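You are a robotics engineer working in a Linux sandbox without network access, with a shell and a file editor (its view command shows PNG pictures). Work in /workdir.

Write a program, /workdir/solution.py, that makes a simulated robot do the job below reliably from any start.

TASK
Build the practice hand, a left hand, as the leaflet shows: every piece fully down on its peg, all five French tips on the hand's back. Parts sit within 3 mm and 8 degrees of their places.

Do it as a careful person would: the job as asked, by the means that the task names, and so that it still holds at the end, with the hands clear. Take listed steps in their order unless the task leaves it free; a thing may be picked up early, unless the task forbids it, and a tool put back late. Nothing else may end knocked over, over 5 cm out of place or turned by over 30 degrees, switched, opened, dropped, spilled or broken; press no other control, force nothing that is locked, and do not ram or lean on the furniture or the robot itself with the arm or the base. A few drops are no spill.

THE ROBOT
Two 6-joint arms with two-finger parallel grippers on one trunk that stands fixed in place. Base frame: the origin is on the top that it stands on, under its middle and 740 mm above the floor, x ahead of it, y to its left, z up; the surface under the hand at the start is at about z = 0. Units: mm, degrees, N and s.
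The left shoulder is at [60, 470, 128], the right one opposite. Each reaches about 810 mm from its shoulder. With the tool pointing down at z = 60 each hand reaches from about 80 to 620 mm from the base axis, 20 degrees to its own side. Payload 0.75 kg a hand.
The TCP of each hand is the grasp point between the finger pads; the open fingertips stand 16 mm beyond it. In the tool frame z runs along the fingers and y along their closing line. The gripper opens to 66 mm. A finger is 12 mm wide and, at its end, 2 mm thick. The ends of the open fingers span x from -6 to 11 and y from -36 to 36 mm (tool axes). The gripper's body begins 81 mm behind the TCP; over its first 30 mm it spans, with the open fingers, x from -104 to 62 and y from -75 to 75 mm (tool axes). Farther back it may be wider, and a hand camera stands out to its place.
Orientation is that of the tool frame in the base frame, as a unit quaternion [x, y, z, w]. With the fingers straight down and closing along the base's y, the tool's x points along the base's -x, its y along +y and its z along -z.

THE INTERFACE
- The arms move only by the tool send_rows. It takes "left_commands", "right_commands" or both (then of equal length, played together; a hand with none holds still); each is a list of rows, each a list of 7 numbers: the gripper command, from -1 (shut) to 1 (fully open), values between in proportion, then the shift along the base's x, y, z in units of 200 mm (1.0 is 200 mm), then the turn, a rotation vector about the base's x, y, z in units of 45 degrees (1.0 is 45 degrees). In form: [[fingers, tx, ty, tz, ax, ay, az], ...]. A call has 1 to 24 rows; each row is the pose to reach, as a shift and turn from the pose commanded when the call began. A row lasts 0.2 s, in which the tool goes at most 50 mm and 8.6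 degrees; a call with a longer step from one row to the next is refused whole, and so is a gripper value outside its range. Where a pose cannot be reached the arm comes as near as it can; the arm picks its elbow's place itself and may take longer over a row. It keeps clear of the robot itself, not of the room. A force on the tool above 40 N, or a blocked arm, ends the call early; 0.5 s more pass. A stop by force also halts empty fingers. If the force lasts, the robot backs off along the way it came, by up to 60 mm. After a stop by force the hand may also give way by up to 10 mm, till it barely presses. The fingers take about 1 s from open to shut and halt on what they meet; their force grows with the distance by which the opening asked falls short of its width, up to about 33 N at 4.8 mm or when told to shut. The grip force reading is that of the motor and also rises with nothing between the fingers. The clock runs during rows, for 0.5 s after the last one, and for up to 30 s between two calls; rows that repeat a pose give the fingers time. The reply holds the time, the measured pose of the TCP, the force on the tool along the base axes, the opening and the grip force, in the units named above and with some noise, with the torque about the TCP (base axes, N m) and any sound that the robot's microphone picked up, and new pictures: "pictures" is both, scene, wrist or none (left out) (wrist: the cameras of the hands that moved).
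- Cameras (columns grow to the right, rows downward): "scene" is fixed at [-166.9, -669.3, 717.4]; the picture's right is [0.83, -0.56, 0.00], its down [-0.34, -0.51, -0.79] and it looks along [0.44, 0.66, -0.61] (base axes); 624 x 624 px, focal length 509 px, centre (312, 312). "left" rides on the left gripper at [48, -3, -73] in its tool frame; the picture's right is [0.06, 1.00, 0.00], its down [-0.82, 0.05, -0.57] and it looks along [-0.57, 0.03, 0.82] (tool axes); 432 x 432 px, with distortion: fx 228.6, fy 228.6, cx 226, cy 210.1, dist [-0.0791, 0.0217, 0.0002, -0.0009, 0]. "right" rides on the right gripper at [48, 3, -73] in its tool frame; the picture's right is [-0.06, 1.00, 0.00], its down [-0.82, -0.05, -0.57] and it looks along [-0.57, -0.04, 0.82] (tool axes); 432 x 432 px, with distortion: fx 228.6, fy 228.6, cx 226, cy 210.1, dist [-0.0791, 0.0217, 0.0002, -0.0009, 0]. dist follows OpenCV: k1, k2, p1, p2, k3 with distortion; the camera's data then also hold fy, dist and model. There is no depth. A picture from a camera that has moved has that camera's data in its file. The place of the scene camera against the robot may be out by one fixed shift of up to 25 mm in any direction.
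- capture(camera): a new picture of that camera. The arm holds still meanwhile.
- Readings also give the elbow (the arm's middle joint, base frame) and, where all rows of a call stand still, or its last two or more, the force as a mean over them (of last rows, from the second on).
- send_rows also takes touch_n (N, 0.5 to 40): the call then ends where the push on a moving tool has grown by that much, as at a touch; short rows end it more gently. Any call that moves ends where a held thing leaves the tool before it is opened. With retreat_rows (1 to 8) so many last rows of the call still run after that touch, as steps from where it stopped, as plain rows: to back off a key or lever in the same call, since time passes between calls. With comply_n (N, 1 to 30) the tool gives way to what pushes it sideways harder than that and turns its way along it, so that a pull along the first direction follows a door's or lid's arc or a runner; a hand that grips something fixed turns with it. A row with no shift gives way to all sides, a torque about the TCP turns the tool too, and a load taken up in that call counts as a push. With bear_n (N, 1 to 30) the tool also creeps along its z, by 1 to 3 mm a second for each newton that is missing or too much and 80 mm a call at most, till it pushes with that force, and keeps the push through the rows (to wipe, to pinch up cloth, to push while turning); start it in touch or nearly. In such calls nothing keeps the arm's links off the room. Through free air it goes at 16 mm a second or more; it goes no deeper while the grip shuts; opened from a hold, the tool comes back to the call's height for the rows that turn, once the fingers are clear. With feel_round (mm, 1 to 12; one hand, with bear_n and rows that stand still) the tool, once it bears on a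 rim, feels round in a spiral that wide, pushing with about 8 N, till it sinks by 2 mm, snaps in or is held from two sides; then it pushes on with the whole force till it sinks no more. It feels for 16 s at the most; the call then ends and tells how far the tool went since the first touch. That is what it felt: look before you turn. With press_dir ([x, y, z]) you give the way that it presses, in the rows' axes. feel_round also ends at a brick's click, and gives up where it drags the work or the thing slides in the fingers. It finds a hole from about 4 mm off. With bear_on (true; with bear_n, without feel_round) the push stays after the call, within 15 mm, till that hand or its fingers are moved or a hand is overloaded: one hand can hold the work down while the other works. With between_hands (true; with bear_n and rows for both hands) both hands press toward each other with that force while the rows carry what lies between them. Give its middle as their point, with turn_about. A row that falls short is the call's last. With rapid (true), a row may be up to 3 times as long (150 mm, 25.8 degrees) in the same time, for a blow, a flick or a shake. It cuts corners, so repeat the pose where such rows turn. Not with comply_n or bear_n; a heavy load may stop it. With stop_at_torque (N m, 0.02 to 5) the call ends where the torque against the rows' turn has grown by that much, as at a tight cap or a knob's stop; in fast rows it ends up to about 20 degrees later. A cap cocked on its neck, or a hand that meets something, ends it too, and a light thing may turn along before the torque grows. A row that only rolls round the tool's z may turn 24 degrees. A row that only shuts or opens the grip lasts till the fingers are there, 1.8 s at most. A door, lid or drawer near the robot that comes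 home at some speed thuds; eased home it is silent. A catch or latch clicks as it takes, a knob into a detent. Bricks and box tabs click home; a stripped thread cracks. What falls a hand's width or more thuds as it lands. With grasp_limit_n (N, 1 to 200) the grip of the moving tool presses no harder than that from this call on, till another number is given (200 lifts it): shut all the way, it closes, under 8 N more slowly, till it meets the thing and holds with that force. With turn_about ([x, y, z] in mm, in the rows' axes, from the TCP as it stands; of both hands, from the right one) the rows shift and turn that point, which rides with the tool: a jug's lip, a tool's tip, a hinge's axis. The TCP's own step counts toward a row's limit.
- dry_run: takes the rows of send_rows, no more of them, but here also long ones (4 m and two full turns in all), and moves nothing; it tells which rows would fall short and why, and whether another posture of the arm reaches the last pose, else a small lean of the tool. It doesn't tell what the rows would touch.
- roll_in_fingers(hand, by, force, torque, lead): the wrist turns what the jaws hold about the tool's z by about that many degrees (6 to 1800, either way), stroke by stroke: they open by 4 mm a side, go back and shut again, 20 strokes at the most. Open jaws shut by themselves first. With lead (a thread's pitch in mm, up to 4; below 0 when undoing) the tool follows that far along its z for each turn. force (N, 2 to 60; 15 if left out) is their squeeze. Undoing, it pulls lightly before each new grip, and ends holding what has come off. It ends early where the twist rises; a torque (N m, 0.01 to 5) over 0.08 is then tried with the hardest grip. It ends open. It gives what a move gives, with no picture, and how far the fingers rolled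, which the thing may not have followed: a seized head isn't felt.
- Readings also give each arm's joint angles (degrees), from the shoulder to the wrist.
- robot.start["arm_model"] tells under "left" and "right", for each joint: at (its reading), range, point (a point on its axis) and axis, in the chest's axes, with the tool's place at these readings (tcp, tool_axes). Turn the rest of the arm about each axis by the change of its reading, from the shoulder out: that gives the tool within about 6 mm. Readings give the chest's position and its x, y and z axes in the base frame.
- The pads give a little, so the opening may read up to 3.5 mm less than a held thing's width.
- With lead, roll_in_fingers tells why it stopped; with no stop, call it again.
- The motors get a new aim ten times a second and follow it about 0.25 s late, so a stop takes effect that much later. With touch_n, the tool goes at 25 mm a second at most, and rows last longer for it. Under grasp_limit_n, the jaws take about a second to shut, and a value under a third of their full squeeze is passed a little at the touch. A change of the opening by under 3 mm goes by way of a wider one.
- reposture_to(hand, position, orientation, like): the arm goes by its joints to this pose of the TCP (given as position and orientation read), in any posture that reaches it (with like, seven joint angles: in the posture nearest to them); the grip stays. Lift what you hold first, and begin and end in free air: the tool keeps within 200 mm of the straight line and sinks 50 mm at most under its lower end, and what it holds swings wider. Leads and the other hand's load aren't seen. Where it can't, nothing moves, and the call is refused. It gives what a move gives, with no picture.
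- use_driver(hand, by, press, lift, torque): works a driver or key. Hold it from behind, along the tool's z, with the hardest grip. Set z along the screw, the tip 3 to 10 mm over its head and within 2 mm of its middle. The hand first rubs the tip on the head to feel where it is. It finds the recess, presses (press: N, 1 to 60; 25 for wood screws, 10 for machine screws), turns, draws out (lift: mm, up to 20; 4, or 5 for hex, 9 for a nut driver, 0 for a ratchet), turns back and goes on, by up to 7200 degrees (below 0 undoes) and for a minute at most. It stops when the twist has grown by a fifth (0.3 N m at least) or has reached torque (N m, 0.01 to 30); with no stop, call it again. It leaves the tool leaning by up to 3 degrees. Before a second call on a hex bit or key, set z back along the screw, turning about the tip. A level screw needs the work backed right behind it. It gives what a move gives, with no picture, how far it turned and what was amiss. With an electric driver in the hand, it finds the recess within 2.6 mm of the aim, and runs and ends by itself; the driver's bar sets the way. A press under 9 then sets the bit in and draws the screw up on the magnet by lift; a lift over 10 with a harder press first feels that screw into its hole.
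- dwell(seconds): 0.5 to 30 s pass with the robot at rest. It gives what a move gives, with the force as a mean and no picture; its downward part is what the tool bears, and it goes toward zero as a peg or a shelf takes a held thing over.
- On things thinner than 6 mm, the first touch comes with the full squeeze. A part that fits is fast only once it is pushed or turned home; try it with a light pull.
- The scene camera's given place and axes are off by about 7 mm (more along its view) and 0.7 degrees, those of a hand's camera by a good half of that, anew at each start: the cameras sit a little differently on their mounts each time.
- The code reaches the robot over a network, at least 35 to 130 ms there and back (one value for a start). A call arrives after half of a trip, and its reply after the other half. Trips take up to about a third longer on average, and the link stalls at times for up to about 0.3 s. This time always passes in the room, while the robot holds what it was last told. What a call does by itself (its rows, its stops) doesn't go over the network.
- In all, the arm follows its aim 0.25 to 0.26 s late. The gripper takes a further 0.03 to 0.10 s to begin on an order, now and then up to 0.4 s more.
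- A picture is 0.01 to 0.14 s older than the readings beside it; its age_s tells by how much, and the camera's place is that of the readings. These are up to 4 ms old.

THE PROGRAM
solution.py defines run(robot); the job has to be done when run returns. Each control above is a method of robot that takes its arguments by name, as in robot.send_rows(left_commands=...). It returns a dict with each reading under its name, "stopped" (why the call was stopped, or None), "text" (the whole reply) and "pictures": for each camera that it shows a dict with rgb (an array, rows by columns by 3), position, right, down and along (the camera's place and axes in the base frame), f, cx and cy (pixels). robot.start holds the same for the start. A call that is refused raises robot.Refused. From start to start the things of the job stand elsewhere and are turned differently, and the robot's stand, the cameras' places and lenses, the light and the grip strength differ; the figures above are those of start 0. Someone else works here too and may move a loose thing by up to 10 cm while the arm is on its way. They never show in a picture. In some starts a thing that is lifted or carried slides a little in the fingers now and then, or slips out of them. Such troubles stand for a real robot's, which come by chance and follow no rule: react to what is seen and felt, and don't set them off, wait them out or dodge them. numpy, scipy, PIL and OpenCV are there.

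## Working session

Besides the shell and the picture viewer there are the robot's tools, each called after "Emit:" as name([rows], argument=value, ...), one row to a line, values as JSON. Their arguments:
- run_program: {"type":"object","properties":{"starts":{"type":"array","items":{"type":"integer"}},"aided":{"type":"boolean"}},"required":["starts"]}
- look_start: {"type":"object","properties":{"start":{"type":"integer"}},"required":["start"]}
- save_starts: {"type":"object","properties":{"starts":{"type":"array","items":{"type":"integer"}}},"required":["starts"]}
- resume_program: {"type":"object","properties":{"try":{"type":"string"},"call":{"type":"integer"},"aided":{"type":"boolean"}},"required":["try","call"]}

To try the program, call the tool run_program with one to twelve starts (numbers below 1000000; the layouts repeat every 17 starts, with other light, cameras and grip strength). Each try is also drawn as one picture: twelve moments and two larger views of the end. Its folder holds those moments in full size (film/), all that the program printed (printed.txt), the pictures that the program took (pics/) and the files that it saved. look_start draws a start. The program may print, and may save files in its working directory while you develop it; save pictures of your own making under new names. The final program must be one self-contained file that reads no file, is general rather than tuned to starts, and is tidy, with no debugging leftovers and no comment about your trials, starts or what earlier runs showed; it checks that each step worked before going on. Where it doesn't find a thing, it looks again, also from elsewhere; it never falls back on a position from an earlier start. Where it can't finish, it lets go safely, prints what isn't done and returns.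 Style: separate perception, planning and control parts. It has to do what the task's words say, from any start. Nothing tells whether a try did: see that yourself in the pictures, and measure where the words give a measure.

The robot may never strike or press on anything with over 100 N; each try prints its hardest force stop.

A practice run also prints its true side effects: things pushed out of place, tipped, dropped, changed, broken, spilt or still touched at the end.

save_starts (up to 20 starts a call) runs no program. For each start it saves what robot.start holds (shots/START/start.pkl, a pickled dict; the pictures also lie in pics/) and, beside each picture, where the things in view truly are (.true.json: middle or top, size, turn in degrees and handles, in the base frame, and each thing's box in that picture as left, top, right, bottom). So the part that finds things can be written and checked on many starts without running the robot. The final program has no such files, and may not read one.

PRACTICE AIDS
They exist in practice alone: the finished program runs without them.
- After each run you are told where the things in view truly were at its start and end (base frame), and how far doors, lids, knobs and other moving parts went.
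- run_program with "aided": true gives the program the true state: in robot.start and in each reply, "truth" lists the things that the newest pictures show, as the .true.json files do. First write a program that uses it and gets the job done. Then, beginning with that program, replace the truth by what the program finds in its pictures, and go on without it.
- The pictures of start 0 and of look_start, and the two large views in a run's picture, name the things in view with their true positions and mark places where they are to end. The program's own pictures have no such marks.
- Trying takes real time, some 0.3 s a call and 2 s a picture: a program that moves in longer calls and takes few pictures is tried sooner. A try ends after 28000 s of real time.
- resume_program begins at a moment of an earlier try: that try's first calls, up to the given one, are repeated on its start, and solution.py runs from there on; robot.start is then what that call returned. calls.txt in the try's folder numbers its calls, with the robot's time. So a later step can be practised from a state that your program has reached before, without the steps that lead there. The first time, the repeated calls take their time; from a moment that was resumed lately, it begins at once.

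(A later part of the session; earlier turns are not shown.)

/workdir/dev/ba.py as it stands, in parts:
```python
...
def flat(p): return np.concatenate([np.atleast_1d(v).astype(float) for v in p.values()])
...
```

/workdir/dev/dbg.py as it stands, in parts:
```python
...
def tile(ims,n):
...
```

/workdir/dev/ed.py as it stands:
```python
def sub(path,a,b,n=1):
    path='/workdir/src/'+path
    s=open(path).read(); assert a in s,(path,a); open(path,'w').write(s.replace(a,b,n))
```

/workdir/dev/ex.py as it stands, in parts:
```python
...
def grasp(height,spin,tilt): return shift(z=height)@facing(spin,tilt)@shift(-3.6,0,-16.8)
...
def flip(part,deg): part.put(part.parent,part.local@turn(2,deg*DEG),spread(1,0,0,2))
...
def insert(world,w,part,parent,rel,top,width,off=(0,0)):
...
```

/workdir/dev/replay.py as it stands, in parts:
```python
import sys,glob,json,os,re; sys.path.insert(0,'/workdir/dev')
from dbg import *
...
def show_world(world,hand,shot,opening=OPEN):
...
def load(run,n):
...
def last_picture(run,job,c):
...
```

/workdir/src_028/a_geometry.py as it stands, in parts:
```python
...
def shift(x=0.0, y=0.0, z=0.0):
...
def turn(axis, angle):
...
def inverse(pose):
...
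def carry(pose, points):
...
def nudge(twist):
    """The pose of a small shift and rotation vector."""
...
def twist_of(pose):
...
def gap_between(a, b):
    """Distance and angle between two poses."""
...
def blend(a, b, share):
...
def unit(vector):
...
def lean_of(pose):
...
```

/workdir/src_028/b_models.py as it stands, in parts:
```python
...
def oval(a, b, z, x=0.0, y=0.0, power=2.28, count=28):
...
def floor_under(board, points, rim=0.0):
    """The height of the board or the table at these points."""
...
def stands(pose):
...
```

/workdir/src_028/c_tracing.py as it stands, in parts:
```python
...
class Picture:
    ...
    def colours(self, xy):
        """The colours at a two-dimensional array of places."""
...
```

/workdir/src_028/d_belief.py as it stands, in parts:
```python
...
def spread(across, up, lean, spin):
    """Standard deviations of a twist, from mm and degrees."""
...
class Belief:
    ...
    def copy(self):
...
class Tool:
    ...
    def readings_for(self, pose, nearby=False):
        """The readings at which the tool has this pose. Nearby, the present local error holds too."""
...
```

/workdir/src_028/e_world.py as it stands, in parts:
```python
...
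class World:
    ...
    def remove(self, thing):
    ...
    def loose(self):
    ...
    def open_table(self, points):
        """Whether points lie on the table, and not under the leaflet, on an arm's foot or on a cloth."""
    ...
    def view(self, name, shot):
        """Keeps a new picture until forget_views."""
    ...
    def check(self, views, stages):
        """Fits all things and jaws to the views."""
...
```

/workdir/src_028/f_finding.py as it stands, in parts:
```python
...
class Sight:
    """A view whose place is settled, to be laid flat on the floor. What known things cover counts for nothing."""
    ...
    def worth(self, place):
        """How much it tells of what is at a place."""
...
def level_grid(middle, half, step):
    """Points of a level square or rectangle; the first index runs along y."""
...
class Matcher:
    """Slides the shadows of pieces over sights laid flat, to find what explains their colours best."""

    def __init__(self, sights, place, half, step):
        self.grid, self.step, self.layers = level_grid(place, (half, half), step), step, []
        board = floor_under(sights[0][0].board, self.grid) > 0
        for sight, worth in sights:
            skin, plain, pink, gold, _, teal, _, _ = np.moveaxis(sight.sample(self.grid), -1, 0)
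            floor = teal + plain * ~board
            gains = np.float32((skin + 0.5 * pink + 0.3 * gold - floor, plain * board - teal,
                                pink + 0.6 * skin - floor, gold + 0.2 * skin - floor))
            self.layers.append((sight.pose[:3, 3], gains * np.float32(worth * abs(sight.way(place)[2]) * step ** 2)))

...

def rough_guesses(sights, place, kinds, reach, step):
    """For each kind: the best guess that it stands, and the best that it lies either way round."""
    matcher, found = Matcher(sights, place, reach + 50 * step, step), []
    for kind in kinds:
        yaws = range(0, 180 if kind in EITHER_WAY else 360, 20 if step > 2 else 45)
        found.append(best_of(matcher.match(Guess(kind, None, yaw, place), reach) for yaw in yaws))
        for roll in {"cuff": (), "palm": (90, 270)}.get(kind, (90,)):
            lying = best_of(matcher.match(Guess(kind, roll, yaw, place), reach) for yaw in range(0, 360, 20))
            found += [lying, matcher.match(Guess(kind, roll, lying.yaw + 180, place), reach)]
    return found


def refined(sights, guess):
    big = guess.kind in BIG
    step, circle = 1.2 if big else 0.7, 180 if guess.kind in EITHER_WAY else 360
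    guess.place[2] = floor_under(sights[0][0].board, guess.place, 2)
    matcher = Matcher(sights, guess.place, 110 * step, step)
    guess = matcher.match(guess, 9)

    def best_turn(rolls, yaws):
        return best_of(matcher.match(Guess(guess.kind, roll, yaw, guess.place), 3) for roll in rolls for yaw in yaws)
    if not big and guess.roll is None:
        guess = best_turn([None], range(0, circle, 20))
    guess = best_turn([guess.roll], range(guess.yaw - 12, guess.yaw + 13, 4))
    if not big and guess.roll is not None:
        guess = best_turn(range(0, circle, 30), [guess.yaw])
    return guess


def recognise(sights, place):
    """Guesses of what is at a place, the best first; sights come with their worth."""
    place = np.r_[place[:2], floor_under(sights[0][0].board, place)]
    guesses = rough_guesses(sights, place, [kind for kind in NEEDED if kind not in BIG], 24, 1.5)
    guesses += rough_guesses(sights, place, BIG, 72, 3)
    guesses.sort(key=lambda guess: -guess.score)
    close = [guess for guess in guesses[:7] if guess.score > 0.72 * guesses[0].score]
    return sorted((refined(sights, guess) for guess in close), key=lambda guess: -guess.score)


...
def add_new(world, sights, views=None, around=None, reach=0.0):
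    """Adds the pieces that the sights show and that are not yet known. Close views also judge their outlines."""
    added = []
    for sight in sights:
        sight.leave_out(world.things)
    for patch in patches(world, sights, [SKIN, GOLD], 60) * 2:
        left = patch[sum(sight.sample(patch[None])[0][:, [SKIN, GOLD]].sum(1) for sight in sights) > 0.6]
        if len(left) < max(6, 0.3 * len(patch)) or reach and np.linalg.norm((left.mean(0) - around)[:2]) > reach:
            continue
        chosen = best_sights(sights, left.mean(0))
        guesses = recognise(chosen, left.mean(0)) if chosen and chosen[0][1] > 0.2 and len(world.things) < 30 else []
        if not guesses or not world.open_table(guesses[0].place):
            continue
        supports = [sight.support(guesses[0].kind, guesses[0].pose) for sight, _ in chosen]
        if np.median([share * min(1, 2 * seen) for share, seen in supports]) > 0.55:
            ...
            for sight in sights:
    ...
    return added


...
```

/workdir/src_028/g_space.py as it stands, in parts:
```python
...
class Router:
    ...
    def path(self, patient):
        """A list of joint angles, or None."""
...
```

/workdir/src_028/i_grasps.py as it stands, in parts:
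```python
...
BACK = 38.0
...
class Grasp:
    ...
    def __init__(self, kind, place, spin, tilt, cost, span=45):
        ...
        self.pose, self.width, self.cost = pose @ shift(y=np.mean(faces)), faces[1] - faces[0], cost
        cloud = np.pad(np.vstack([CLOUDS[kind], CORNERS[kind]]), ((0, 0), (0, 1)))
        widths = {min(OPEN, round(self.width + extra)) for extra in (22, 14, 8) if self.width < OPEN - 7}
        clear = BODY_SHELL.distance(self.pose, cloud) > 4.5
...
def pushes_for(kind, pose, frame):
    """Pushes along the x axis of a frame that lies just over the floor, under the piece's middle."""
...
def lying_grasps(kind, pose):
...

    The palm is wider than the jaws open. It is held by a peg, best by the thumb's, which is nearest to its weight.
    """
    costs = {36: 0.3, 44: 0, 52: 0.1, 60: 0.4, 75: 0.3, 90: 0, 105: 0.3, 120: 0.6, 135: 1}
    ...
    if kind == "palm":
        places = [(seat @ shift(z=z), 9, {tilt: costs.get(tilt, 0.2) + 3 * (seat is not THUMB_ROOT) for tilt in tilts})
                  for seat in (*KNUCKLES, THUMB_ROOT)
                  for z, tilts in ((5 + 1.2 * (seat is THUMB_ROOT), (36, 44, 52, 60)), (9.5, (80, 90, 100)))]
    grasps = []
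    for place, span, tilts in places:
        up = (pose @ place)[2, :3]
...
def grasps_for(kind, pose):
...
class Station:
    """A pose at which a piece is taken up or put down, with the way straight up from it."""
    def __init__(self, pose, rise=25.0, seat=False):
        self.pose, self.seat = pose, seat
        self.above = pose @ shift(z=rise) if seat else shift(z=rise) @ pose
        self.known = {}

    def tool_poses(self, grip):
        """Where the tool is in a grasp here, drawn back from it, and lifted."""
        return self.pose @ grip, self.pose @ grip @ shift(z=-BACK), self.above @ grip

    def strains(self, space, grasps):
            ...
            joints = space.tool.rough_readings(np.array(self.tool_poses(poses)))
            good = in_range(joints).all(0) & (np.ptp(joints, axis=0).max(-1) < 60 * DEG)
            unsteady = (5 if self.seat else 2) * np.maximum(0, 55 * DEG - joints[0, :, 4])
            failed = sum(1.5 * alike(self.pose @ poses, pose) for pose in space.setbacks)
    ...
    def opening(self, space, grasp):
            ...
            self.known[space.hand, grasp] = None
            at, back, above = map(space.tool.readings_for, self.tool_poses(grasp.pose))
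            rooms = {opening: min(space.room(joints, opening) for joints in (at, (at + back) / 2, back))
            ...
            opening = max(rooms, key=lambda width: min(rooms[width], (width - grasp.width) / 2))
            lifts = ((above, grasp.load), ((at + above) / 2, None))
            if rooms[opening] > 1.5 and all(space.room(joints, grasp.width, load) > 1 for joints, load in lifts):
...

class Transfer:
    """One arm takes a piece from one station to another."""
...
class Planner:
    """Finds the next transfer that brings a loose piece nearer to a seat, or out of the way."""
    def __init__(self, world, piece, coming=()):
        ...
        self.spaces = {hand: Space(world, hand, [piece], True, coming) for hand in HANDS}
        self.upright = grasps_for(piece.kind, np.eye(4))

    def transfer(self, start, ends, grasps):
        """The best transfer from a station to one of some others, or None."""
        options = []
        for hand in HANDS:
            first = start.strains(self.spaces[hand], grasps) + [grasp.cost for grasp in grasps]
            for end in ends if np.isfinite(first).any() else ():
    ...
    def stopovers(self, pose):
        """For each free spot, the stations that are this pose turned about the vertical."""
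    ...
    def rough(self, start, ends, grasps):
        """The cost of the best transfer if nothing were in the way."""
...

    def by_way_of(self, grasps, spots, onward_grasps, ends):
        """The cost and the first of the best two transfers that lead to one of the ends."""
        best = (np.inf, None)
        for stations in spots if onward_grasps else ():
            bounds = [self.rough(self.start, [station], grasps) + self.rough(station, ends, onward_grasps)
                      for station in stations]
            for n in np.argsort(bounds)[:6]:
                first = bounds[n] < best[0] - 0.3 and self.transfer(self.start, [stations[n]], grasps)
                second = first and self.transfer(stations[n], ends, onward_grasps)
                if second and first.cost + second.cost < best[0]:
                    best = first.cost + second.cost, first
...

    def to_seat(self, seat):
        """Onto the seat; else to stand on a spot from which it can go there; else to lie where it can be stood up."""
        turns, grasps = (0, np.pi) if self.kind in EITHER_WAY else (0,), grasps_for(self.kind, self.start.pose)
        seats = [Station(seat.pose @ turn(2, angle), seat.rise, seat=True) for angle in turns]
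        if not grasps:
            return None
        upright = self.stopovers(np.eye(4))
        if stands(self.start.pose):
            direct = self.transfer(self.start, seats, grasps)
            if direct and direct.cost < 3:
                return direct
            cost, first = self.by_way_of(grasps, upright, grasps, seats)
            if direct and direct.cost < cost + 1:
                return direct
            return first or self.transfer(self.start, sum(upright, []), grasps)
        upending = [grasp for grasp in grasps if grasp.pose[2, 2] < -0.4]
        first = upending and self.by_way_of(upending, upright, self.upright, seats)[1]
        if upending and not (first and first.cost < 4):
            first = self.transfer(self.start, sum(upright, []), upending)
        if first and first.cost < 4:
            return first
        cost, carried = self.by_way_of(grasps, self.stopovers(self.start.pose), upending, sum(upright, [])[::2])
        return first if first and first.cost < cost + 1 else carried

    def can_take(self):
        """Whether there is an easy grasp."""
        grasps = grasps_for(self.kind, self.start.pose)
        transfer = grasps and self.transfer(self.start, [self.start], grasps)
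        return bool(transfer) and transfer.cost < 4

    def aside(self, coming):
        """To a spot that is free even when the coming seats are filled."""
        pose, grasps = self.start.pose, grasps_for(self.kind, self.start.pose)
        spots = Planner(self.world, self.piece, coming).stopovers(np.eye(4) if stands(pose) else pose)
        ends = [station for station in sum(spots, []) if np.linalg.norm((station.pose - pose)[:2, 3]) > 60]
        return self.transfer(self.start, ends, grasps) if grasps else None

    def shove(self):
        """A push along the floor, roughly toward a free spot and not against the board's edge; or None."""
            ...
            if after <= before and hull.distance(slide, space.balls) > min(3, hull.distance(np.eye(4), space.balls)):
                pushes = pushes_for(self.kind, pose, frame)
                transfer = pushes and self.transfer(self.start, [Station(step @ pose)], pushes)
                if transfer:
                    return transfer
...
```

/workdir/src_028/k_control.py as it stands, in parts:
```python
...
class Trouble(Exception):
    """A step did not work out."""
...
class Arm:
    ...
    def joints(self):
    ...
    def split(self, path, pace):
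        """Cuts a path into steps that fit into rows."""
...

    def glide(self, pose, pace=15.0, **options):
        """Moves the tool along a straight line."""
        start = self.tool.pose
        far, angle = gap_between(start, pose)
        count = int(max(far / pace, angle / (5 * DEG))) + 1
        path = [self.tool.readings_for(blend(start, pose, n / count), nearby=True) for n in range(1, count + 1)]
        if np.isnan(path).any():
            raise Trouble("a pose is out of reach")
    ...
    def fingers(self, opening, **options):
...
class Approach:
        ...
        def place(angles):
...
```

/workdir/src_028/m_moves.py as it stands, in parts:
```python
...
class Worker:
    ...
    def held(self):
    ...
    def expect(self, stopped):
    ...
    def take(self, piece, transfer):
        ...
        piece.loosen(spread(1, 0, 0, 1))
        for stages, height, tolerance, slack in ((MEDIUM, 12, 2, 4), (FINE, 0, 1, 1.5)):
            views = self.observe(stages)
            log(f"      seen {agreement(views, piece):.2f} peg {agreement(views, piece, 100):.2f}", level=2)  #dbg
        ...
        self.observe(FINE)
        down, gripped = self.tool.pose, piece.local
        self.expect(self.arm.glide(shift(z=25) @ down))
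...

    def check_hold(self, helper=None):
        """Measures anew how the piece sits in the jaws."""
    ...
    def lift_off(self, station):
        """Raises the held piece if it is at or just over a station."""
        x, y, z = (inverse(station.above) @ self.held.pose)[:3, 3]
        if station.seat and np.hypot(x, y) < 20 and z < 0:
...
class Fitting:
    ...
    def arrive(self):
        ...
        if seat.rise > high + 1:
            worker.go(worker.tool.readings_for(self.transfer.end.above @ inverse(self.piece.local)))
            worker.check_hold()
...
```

View /tmp/p.jpg

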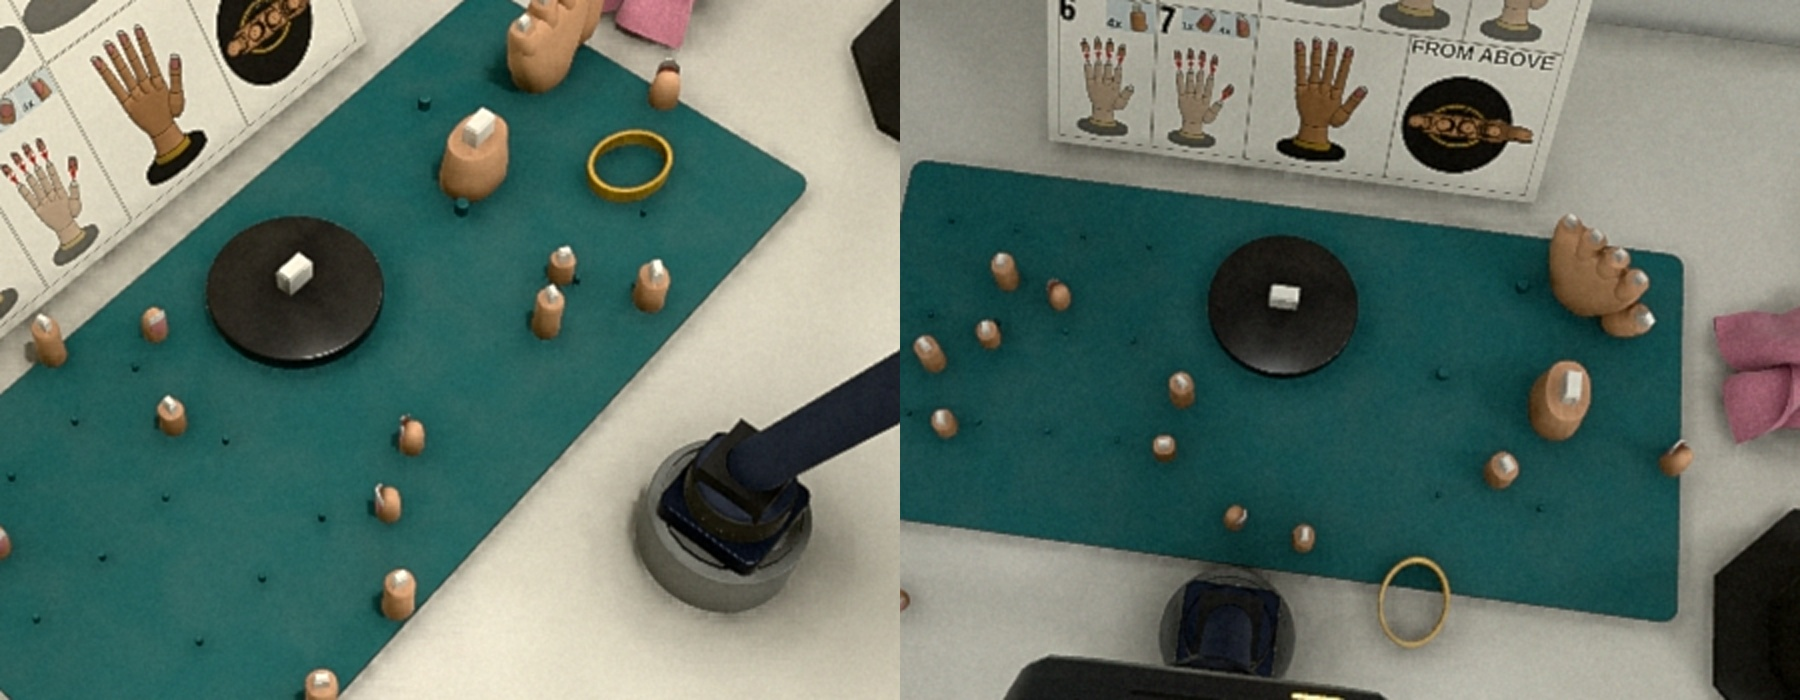

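```bash
cd /workdir; cat > /tmp/t52.py <<'EOF'
import sys; sys.path.insert(0,'/workdir/dev')
from replay import *
ims=[]
for run in sorted(glob.glob('/workdir/runs/028*')):
    c,job=load(run,1); w=job.world
    f=sorted(glob.glob(run+'/pics/*scene.png'))[1]; s=json.load(open(f[:-3]+'json')); s['rgb']=cv2.imread(f)[...,::-1].copy()
    v=w.view('scene',s); S=Sight(w,v)
    g=level_grid((250,-400,6),(250,200),1.25); col,seen=S.colours(g); im=np.uint8(np.clip(col[...,::-1],0,255)).copy()
    op=np.uint8(w.open_table(g)); cs,_=cv2.findContours(1-op,cv2.RETR_LIST,cv2.CHAIN_APPROX_NONE); cv2.drawContours(im,cs,-1,(0,0,255))
    im=cv2.flip(im,0); cv2.putText(im,run[-3:]+' %d'%len(w.loose()),(5,20),0,.6,(0,255,255),2); ims.append(im)
cv2.imwrite('/tmp/p.jpg',tile(ims,4))
EOF
python /tmp/t52.py
```

```text
(no output)
```

View /tmp/p.jpg

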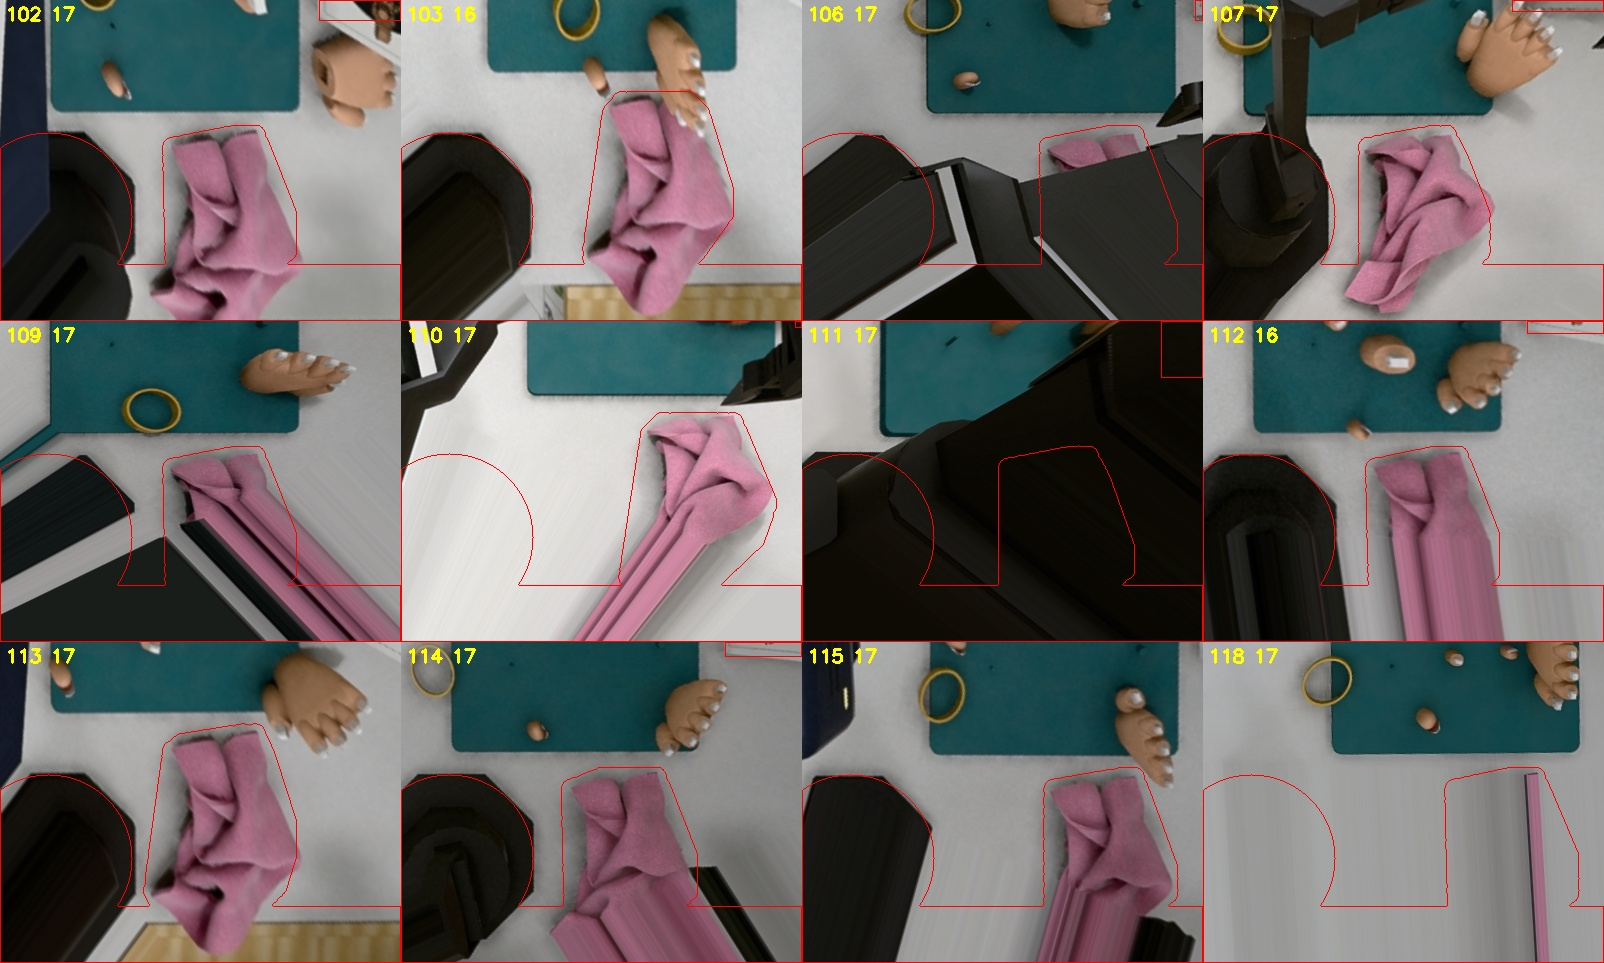

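```bash
cd /workdir; cat >> dev/replay.py <<'EOF'
def resurvey(run):
    """world with the survey's views, things removed"""
    c,job=load(run,1); w=job.world; found=[(p.kind,p.middle,stands(p.pose)) for p in w.loose()]
    for p in w.loose(): w.remove(p)
    fs=[e for e in sorted((int(os.path.basename(f).split('_')[0]),f) for f in glob.glob(run+'/pics/*.json') if 'true' not in f) if e[0]>0]
    k0=[k for k,f in fs if 'scene' in f][0]; last=last_picture(run,job,c-8) or c
    for k,f in fs:
        if k0<=k<=last:
            s=json.load(open(f)); s['rgb']=cv2.imread(f[:-4]+'png')[...,::-1].copy(); name=f[:-5].split('_')[-1]
            if name=='scene': w.view(name,s)
            else: show_world(w,name,s)
    return job,w,found
EOF
cat > /tmp/t53.py <<'EOF'
import sys; sys.path.insert(0,'/workdir/dev')
from replay import *
for run in ('028_start103','028_start112'):
    job,w,found=resurvey('/workdir/runs/'+run); print(len(w.views)); w.check(w.views,MEDIUM)
    sights=[Sight(w,v) for v in w.views]
    rec=lib.recognise
    def spy(s,place):
        g=rec(s,place)
        if place[1]<-250: print(place.round(),[(x.kind,x.roll,x.place.round().tolist(),round(x.score)) for x in g[:3]])
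        return g
    lib.recognise=spy; print(len(add_new(w,sights))); lib.recognise=rec
EOF
OMP_NUM_THREADS=1 python /tmp/t53.py | cut -c1-250
```

```text
23
[ 329. -255.   12.] [('palm', None, [324.0, -250.0, 6.0], 9768)]
[ 237. -278.   12.] [('palm', 270, [317.0, -361.0, 0.0], 2147), ('palm', None, [309.0, -361.0, 0.0], 1722), ('wrist piece', 90, [304.0, -357.0, 0.0], 1204)]
[ 237. -278.   12.] [('palm', 270, [317.0, -361.0, 0.0], 2147), ('palm', None, [309.0, -361.0, 0.0], 1722), ('wrist piece', 90, [304.0, -357.0, 0.0], 1204)]
16
23
[ 328. -257.   12.] [('palm', None, [321.0, -257.0, 6.0], 7717)]
[ 190. -331.   11.] [('palm', 270, [273.0, -414.0, 0.0], 3029), ('palm', 90, [273.0, -414.0, 0.0], 2902), ('palm', None, [266.0, -414.0, 0.0], 1965)]
[ 190. -331.   11.] [('palm', 270, [273.0, -414.0, 0.0], 3029), ('palm', 90, [273.0, -414.0, 0.0], 2902), ('palm', None, [266.0, -414.0, 0.0], 1965)]
16
```

```bash
cd /workdir; grep -a -v INCH runs/028_start102/full.txt | awk -F'[][]' '$2>=28 && $2<=42' | cut -c1-170 | grep -v -E '^\[[0-9]+\] +-?[0-9.]+ -?[0-9.]+ -?[0-9.]+$' | head -70; for r in 027_start34 027_start51 028_start102 025_start34 026_start34; do echo $r; grep -a -E 'MOVE palm|hold|width|held|down' runs/$r/full.txt | grep -A5 'MOVE palm.*False' | head -14 | cut -c1-150; done
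```

```text
[28]       held 0 0.77
[29]     hold -1.6 -0.1 2.3 -3.5 -1.5 -0.6
[29]       held 0 0.70
[30]     askew 0.7 -1.4 -1.5 25.5 -3.3 2.8 0.2
[30]     askew 0.7 -1.4 -1.5 25.5 -3.3 2.8 0.2
[30]     down 0.7 0.3 -1.9 0.4 0.1 0.3
[30] STATE 4 316 178
[30]     as known 0.83
[31] MOVE palm palm [ 240. -261.   21.] False right 1.6 True
[32]       seen 0.75 peg 0.68
[33]       seen 0.71 peg 0.69
[33]     grasp -0.8 0.3 1.4 0.4 -0.3 -0.6
[33]     width 10.7 of 11.3
[34]       held 0 0.53 0.48 0.33 0.45 0.41 0.22 0.00 -0.04 -0.10 0.16 -0.07 0.41 0.09 0.08 -0.06 0.04 -0.13 0.17 -0.06
[35]     hold -0.6 -0.6 2.1 -0.0 -9.9 0.7
[35]     STOP stopped in row 22 (right hand): the held thing left the tool; the commanded pose is now the measured one
[35]     TROUBLE the right arm was stopped: stopped in row 22 (right hand): the held thing left the tool; the commanded pose is now the measured one [  37. -111.   94.]
[35] STATE 5 358 201
[35]     palm 90 20 6528 0.86
[35]     palm 90 200 6257 0.20
[35]     palm 270 80 6226 0.31
[35]     palm 270 252 6168 0.22
[36] STATE 6 378 209
[36]     as known 0.83
[37] MOVE palm palm [  63. -155.   19.] False right 4.1 True
[38]       seen 0.65 peg 0.76
[39]       seen 0.60 peg 0.69
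[39]     grasp 0.5 -0.6 0.6 0.3 0.3 -0.4
[39]     width 7.9 of 8.5
[40]       held 11 0.46 0.37 0.10 0.12 -0.08 -0.09 -0.10 -0.12 -0.13 0.06 -0.07 0.48 0.43 0.27 0.03 -0.11 -0.12 0.18 -0.05
[41]     hold -0.2 -0.1 0.8 2.2 11.7 -2.8
[41]     TROUBLE the palm hangs too heavily on this grasp [ 118. -136.   38.]
[41] STATE 7 419 231
[41]     as known 0.83
[42] MOVE palm palm [  63. -155.   19.] False right 4.6 True
027_start34
[28] MOVE palm palm [ 437. -289.   14.] False right 1.7 False
[30]     width 10.6 of 11.3
[31]       held 0.67
[32]     hold -0.4 0.3 2.0 -0.7 -0.7 -0.2
[32]       held 0.65
[33]     down 0.3 -0.3 -1.7 -0.6 0.6 0.3
[34] MOVE palm palm [ 238. -261.   21.] False right 1.8 True
[36]     width 10.6 of 11.3
[37]       held 0.66
[38]     hold 0.1 0.1 -0.7 -0.2 -0.6 -0.9
[38]       held 0.71
[39]     down -0.2 0.1 -0.0 -0.5 0.3 0.1
027_start51
[24] MOVE palm palm [ 437. -290.   14.] False right 1.7 False
[26]     width 10.6 of 11.3
[27]       held 0.69
[28]     hold -0.5 0.2 1.2 -0.9 0.1 -0.8
[28]       held 0.68
[29]     down 0.5 0.6 -3.1 1.0 -0.6 0.1
[30] MOVE palm palm [ 239. -260.   21.] False right 1.8 True
[32]     width 10.6 of 11.3
[33]       held 0.67
[34]     hold -0.1 0.1 0.4 0.1 -0.7 -0.5
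[34]       held 0.70
[35]     down -0.2 0.3 0.1 0.1 0.5 -0.3
028_start102
[25] MOVE palm palm [ 438. -290.   14.] False right 1.7 False
[27]     width 10.7 of 11.3
[28]       held 0 0.77
[29]     hold -1.6 -0.1 2.3 -3.5 -1.5 -0.6
[29]       held 0 0.70
[30]     down 0.7 0.3 -1.9 0.4 0.1 0.3
[31] MOVE palm palm [ 240. -261.   21.] False right 1.6 True
[33]     width 10.7 of 11.3
[34]       held 0 0.53 0.48 0.33 0.45 0.41 0.22 0.00 -0.04 -0.10 0.16 -0.07 0.41 0.09 0.08 -0.06 0.04 -0.13 0.17 -0.06
[35]     hold -0.6 -0.6 2.1 -0.0 -9.9 0.7
[35]     STOP stopped in row 22 (right hand): the held thing left the tool; the commanded pose is now the measured one
[35]     TROUBLE the right arm was stopped: stopped in row 22 (right hand): the held thing left the tool; the commanded pose is now the measured one [
[37] MOVE palm palm [  63. -155.   19.] False right 4.1 True
[39]     width 7.9 of 8.5
025_start34
[24] MOVE palm palm [ 437. -290.   14.] False right 1.7 False
[26]     width 10.6 of 11.3
[27]       held 0.64
[28]     hold -0.7 0.2 0.6 -1.7 -0.2 -0.4
[28]       held 0.62
[29]     down 0.2 -0.3 -1.2 0.4 -0.3 0.8
[30] MOVE palm palm [ 238. -261.   21.] False right 1.8 True
[32]     width 10.3 of 11.3
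[33]       held 0.65
[34]     hold 0.1 0.1 0.4 -0.2 -0.7 -0.5
[34]       held 0.69
[35]     down -0.4 -0.0 0.3 -0.2 0.5 0.1
--
[42] MOVE palm palm [ 272. -192.   20.] False right 2.2 False
026_start34
```

```bash
cd /workdir; python dev/pick.py 028_start102 27 28 33 34 35 39 40 41 -s 0.7 -c 4; sed -n 1,3p runs/028_start102/calls.txt | cut -c1-300; grep -a -n -i 'gripper_force' runs/028_start102/*.txt | head -3; cat runs/028_start102/pics/000_left.json | head -30 | tr -d '\n ' | cut -c1-400
```

```text
1 2.1 s send_rows
2 3.2 s send_rows
3 3.2 s capture
runs/028_start102/full.txt:250:left_gripper_force: 0.0
runs/028_start102/full.txt:409:left_gripper_force: 0.1
{"position":[232.7,389.0,356.3],"right":[-0.0599,0.9982,0.0034],"down":[0.8257,0.0477,0.5621],"along":[0.5609,0.0365,-0.8271],"f":228.6,"cx":226.0,"cy":210.1,"fy":228.6,"dist":[-0.0791,0.0217,0.0002,-0.0009,0],"model":"radial","age_s":0.031}
```

View /tmp/p.jpg

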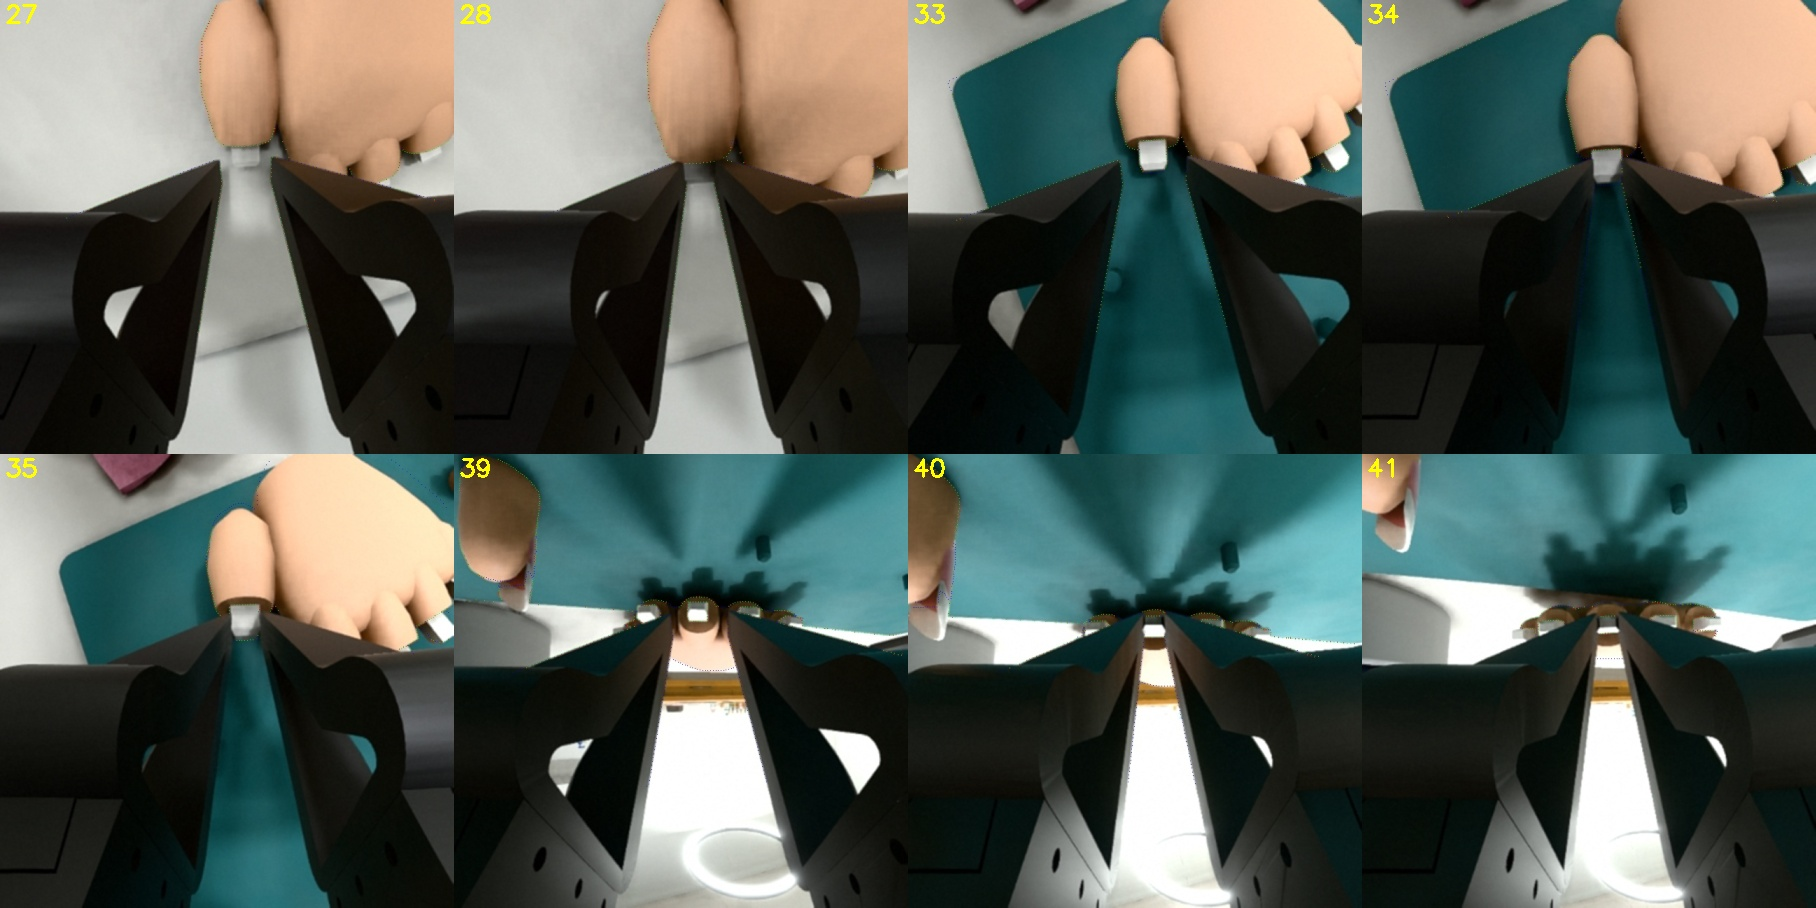

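```bash
cd /workdir; diff -rq src src_028; cat > /tmp/e3.py <<'EOF'
import sys; sys.path.insert(0,'/workdir/dev')
from ed import sub
f='f_finding.py'
sub(f,'''    def __init__(self, sights, place, half, step):
''','''    def __init__(self, sights, place, half, step, big):
        """Pink counts for a small piece, as it may be a nail, and against a big one."""
''')
sub(f,'''            gains = np.float32((skin + 0.5 * pink + 0.3 * gold - floor, plain * board - teal,''','''            gains = np.float32((skin + (-1 if big else 0.5) * pink + 0.3 * gold - floor, plain * board - teal,''')
sub(f,'''def rough_guesses(sights, place, kinds, reach, step):
    """For each kind: the best guess that it stands, and the best that it lies either way round."""
    matcher, found = Matcher(sights, place, reach + 50 * step, step), []
    for kind in kinds:
        yaws = range(0, 180 if kind in EITHER_WAY else 360, 20 if step > 2 else 45)
''','''def rough_guesses(sights, place, big):
    """For each big or each small kind: the best guess that it stands, and the best that it lies either way round."""
    reach, step = (72, 3) if big else (24, 1.5)
    matcher, found = Matcher(sights, place, reach + 50 * step, step, big), []
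    for kind in (kind for kind in NEEDED if (kind in BIG) == big):
        yaws = range(0, 180 if kind in EITHER_WAY else 360, 20 if big else 45)
''')
sub(f,"Matcher(sights, guess.place, 110 * step, step)","Matcher(sights, guess.place, 110 * step, step, big)")
sub(f,'''def recognise(sights, place):
    """Guesses of what is at a place, the best first; sights come with their worth."""
    place = np.r_[place[:2], floor_under(sights[0][0].board, place)]
    guesses = rough_guesses(sights, place, [kind for kind in NEEDED if kind not in BIG], 24, 1.5)
    guesses += rough_guesses(sights, place, BIG, 72, 3)
''','''def recognise(world, sights, place):
    """Guesses of what is at a place, the best first; sights come with their worth."""
    place = np.r_[place[:2], floor_under(sights[0][0].board, place)]
    guesses = [guess for big in (False, True) for guess in rough_guesses(sights, place, big)
               if world.open_table(guess.place)]
''')
sub(f,'''        guesses = recognise(chosen, left.mean(0)) if chosen and chosen[0][1] > 0.2 and len(world.things) < 30 else []
        if not guesses or not world.open_table(guesses[0].place):
''','''        guesses = chosen and chosen[0][1] > 0.2 and len(world.things) < 30 and recognise(world, chosen, left.mean(0))
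        if not guesses:
''')
f='i_grasps.py'
sub(f,'''    The palm is wider than the jaws open. It is held by a peg, best by the thumb's, which is nearest to its weight.
''','''    The palm is wider than the jaws open. Any peg serves to tip it upright, but only the thumb's is near enough to
    its weight to carry it flat.
''')
s=open('/workdir/src/'+f).read()
a=s.index('        places = [(seat @ shift(z=z), 9'); b=s.index('    grasps = []\n    for place, span, tilts')
s=s[:a]+'''        places = [(seat @ shift(z=z), 9, {tilt: costs[tilt] + more for tilt in (36, 44, 52, 60)})
                  for seat, z, more in zip((*KNUCKLES, THUMB_ROOT), (5, 5, 5, 5, 6.2), (1, 0.4, 0.2, 0.6, 0))]
        places.append((THUMB_ROOT @ shift(z=9.5), 9, {80: 0.2, 90: 0, 100: 0.2}))
'''+s[b:]
open('/workdir/src/'+f,'w').write(s)
sub(f,'''        cloud = np.pad(np.vstack([CLOUDS[kind], CORNERS[kind]]), ((0, 0), (0, 1)))
''','''        self.upends = self.pose[2, 2] < -0.4
        cloud = np.pad(np.vstack([CLOUDS[kind], CORNERS[kind]]), ((0, 0), (0, 1)))
''')
sub(f,'''        self.pose, self.seat = pose, seat
        self.above = pose @ shift(z=rise) if seat else shift(z=rise) @ pose
        self.known = {}

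    def tool_poses(self, grip):
        """Where the tool is in a grasp here, drawn back from it, and lifted."""
        return self.pose @ grip, self.pose @ grip @ shift(z=-BACK), self.above @ grip
''','''        self.pose, self.seat, self.known = pose, seat, {}
        self.way = [pose @ shift(z=rise) if seat else shift(z=rise) @ pose]

    def tool_poses(self, grip):
        """Where the tool is when drawn back from a grasp here, in that grasp, and on the way up."""
        return [self.pose @ grip @ shift(z=-BACK)] + [pose @ grip for pose in (self.pose, *self.way)]
''')
sub(f,'''(np.ptp(joints, axis=0).max(-1) < 60 * DEG)
            unsteady = (5 if self.seat else 2) * np.maximum(0, 55 * DEG - joints[0, :, 4])''','''(abs(np.diff(joints, axis=0)).max((0, 2)) < 45 * DEG)
            unsteady = (5 if self.seat else 2) * np.maximum(0, 55 * DEG - joints[1, :, 4])''')
sub(f,"            at, back, above = map(","            back, at, *way = map(")
sub(f,"lifts = ((above, grasp.load), ((at + above) / 2, None))","lifts = [(joints, grasp.load) for joints in way] + [((at + way[0]) / 2, None)]")
sub(f,'''class Transfer:''','''class Tipping(Station):
    """A station at which the lying palm is first tipped upright on its wrist end, so that the floor bears it."""

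    def __init__(self, pose, board):
        super().__init__(pose)
        rim = carry(pose, oval(22, 17, 0))
        hinge, swing = shift(*rim[rim[:, 2].argmin()]), unit(np.cross(pose[:3, 2], (0, 0, 1))) * lean_of(pose)
        self.way = []
        for share in np.arange(1, 7) / 6:
            tipped = hinge @ nudge(np.r_[0, 0, 0, share * swing]) @ inverse(hinge) @ pose
            points = carry(tipped, HULLS["palm"].points)
            self.way.append(shift(z=1.5 + (floor_under(board, points, 4) - points[:, 2]).max()) @ tipped)
        self.way.append(shift(z=20) @ self.way[-1])


class Transfer:''')
sub(f,'''    def by_way_of(self, grasps, spots, onward_grasps, ends):
        """The cost and the first of the best two transfers that lead to one of the ends."""
        best = (np.inf, None)
        for stations in spots if onward_grasps else ():
            bounds = [self.rough(self.start, [station], grasps) + self.rough(station, ends, onward_grasps)
                      for station in stations]
            for n in np.argsort(bounds)[:6]:
                first = bounds[n] < best[0] - 0.3 and self.transfer(self.start, [stations[n]], grasps)
                second = first and self.transfer(stations[n], ends, onward_grasps)
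''','''    def for_standing_up(self, station):
        """The same station, as the start of a transfer that leaves the piece upright."""
        tipped = self.kind == "palm" and not stands(station.pose)
        return Tipping(station.pose, self.world.board.pose) if tipped else station

    def by_way_of(self, start, grasps, spots, onward_grasps, ends):
        """The cost and the first of the best two transfers that lead to one of the ends."""
        best = (np.inf, None)
        for stations in spots if grasps and onward_grasps else ():
            onward = [self.for_standing_up(station) for station in stations]
            bounds = [self.rough(start, [station], grasps) + self.rough(restart, ends, onward_grasps)
                      for station, restart in zip(stations, onward)]
            for n in np.argsort(bounds)[:6]:
                first = bounds[n] < best[0] - 0.3 and self.transfer(start, [stations[n]], grasps)
                second = first and self.transfer(onward[n], ends, onward_grasps)
''')
s=open('/workdir/src/'+f).read()
a=s.index('    def to_seat(self, seat):'); b=s.index('    def shove(self):')
s=s[:a]+'''    def to_seat(self, seat):
        """Onto the seat; else to stand on a spot from which it can go there; else to lie where it can be stood up."""
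        turns = (0, np.pi) if self.kind in EITHER_WAY else (0,)
        seats = [Station(seat.pose @ turn(2, angle), seat.rise, seat=True) for angle in turns]
        start, grasps, upright = self.start, self.carrying, self.stopovers(np.eye(4))
        if stands(start.pose):
            direct = self.transfer(start, seats, grasps)
            if direct and direct.cost < 3:
                return direct
            cost, first = self.by_way_of(start, grasps, upright, grasps, seats)
            if direct and direct.cost < cost + 1:
                return direct
            return first or self.transfer(start, sum(upright, []), grasps)
        first = self.by_way_of(self.raising, self.upending, upright, self.upright, seats)[1]
        if not (first and first.cost < 4):
            first = self.transfer(self.raising, sum(upright, []), self.upending)
        if first and first.cost < 4:
            return first
        cost, carried = self.by_way_of(start, grasps, self.stopovers(start.pose), self.upending, sum(upright, [])[::2])
        return first if first and first.cost < cost + 1 else carried

    def can_take(self):
        """Whether there is an easy grasp."""
        ways = ((self.start, self.carrying), (self.raising, self.upending))
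        return any(transfer and transfer.cost < 4
                   for start, grasps in ways for transfer in [self.transfer(start, [start], grasps)])

    def aside(self, coming):
        """To a spot that is free even when the coming seats are filled."""
        later, pose = Planner(self.world, self.piece, coming), self.start.pose

        def ends(attitude):
            return [end for end in sum(later.stopovers(attitude), []) if np.linalg.norm((end.pose - pose)[:2, 3]) > 60]
        return (self.transfer(self.start, ends(np.eye(4) if stands(pose) else pose), self.carrying)
                or self.transfer(self.raising, ends(np.eye(4)), self.upending))

'''+s[b:]
open('/workdir/src/'+f,'w').write(s)
sub(f,'''        self.upright = grasps_for(piece.kind, np.eye(4))
''','''        self.upright, self.raising = grasps_for(piece.kind, np.eye(4)), self.for_standing_up(self.start)
        grasps = grasps_for(piece.kind, piece.pose)
        self.upending = [grasp for grasp in grasps if grasp.upends and not stands(piece.pose)]
        self.carrying = [grasp for grasp in grasps if self.raising is self.start or not grasp.upends]
''')
sub(f,'''        options = []
        for hand in HANDS:
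            first =''','''        options = []
        for hand in HANDS if grasps else ():
            first =''')
sub(f,'''                pushes = pushes_for(self.kind, pose, frame)
                transfer = pushes and self.transfer(self.start, [Station(step @ pose)], pushes)
''','''                transfer = self.transfer(self.start, [Station(step @ pose)], pushes_for(self.kind, pose, frame))
''')
sub('k_control.py','''    def glide(self, pose, pace=15.0, **options):
        """Moves the tool along a straight line."""
        start = self.tool.pose
        far, angle = gap_between(start, pose)
        count = int(max(far / pace, angle / (5 * DEG))) + 1
        path = [self.tool.readings_for(blend(start, pose, n / count), nearby=True) for n in range(1, count + 1)]
''','''    def glide(self, *poses, pace=15.0, **options):
        """Moves the tool along straight lines."""
        path = []
        for start, end in zip((self.tool.pose, *poses), poses):
            far, angle = gap_between(start, end)
            count = int(max(far / pace, angle / (5 * DEG))) + 1
            path += [self.tool.readings_for(blend(start, end, n / count), nearby=True) for n in range(1, count + 1)]
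''')
f='m_moves.py'
sub(f,'''        for stages, height, tolerance, slack in ((MEDIUM, 12, 2, 4), (FINE, 0, 1, 1.5)):
''','''        last = (-0.5, 1, 1) if grasp.width < 13 else (0, 1, 1.5)
        for stages, (height, tolerance, slack) in ((MEDIUM, (12, 2, 4)), (FINE, last)):
''')
s=open('/workdir/src/'+f).read()
a=s.index('        down, gripped = self.tool.pose'); b=s.index('    def check_hold(')
s=s[:a]+'''        self.lift(transfer)

    def lift(self, transfer):
        """Raises the gripped piece. If it then swings down in the jaws, it is put back."""
        piece, station, gripped = self.held, transfer.start, self.held.local
        moved = shift(*(piece.pose - station.pose)[:3, 3] * (1, 1, 0)) @ station.pose @ inverse(piece.pose)
        way = [self.tool.pose] + [pose @ inverse(station.pose) @ moved @ self.tool.pose for pose in station.way]
        self.expect(self.arm.glide(*way[1:], pace=15 if len(way) == 2 else 5))
        self.check_hold()
        log("    hold", tw(twist_of(inverse(shift(*PAD)) @ piece.local @ transfer.grasp.pose @ shift(*PAD))))  #dbg
        if not (stands(station.pose) or stands(piece.pose)) and gap_between(gripped, piece.local)[1] > 10 * DEG:
            self.arm.glide(*way[-2::-1], pace=6, touch_n=15)
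            self.arm.fingers(transfer.openings[0])
            piece.put(None, station.pose, spread(3, 0.5, 1, 5))
            raise Trouble(f"the {piece.kind} hangs too heavily on this grasp")

'''+s[b:]
open('/workdir/src/'+f,'w').write(s)
sub(f,"inverse(station.above)","inverse(station.way[-1])")
sub(f,"self.transfer.end.above","self.transfer.end.way[-1]")
EOF
python /tmp/e3.py; grep -n "above\b" src/*.py | cut -c1-140
```

```text
src/i_grasps.py:67:    """Grasps with level jaws: from the piece's top end, to stand it up, and from above, to carry it elsewhere.
src/k_control.py:159:        """The joint angles at a height from which the three joints lead down to the goal, or straight above those."""
```

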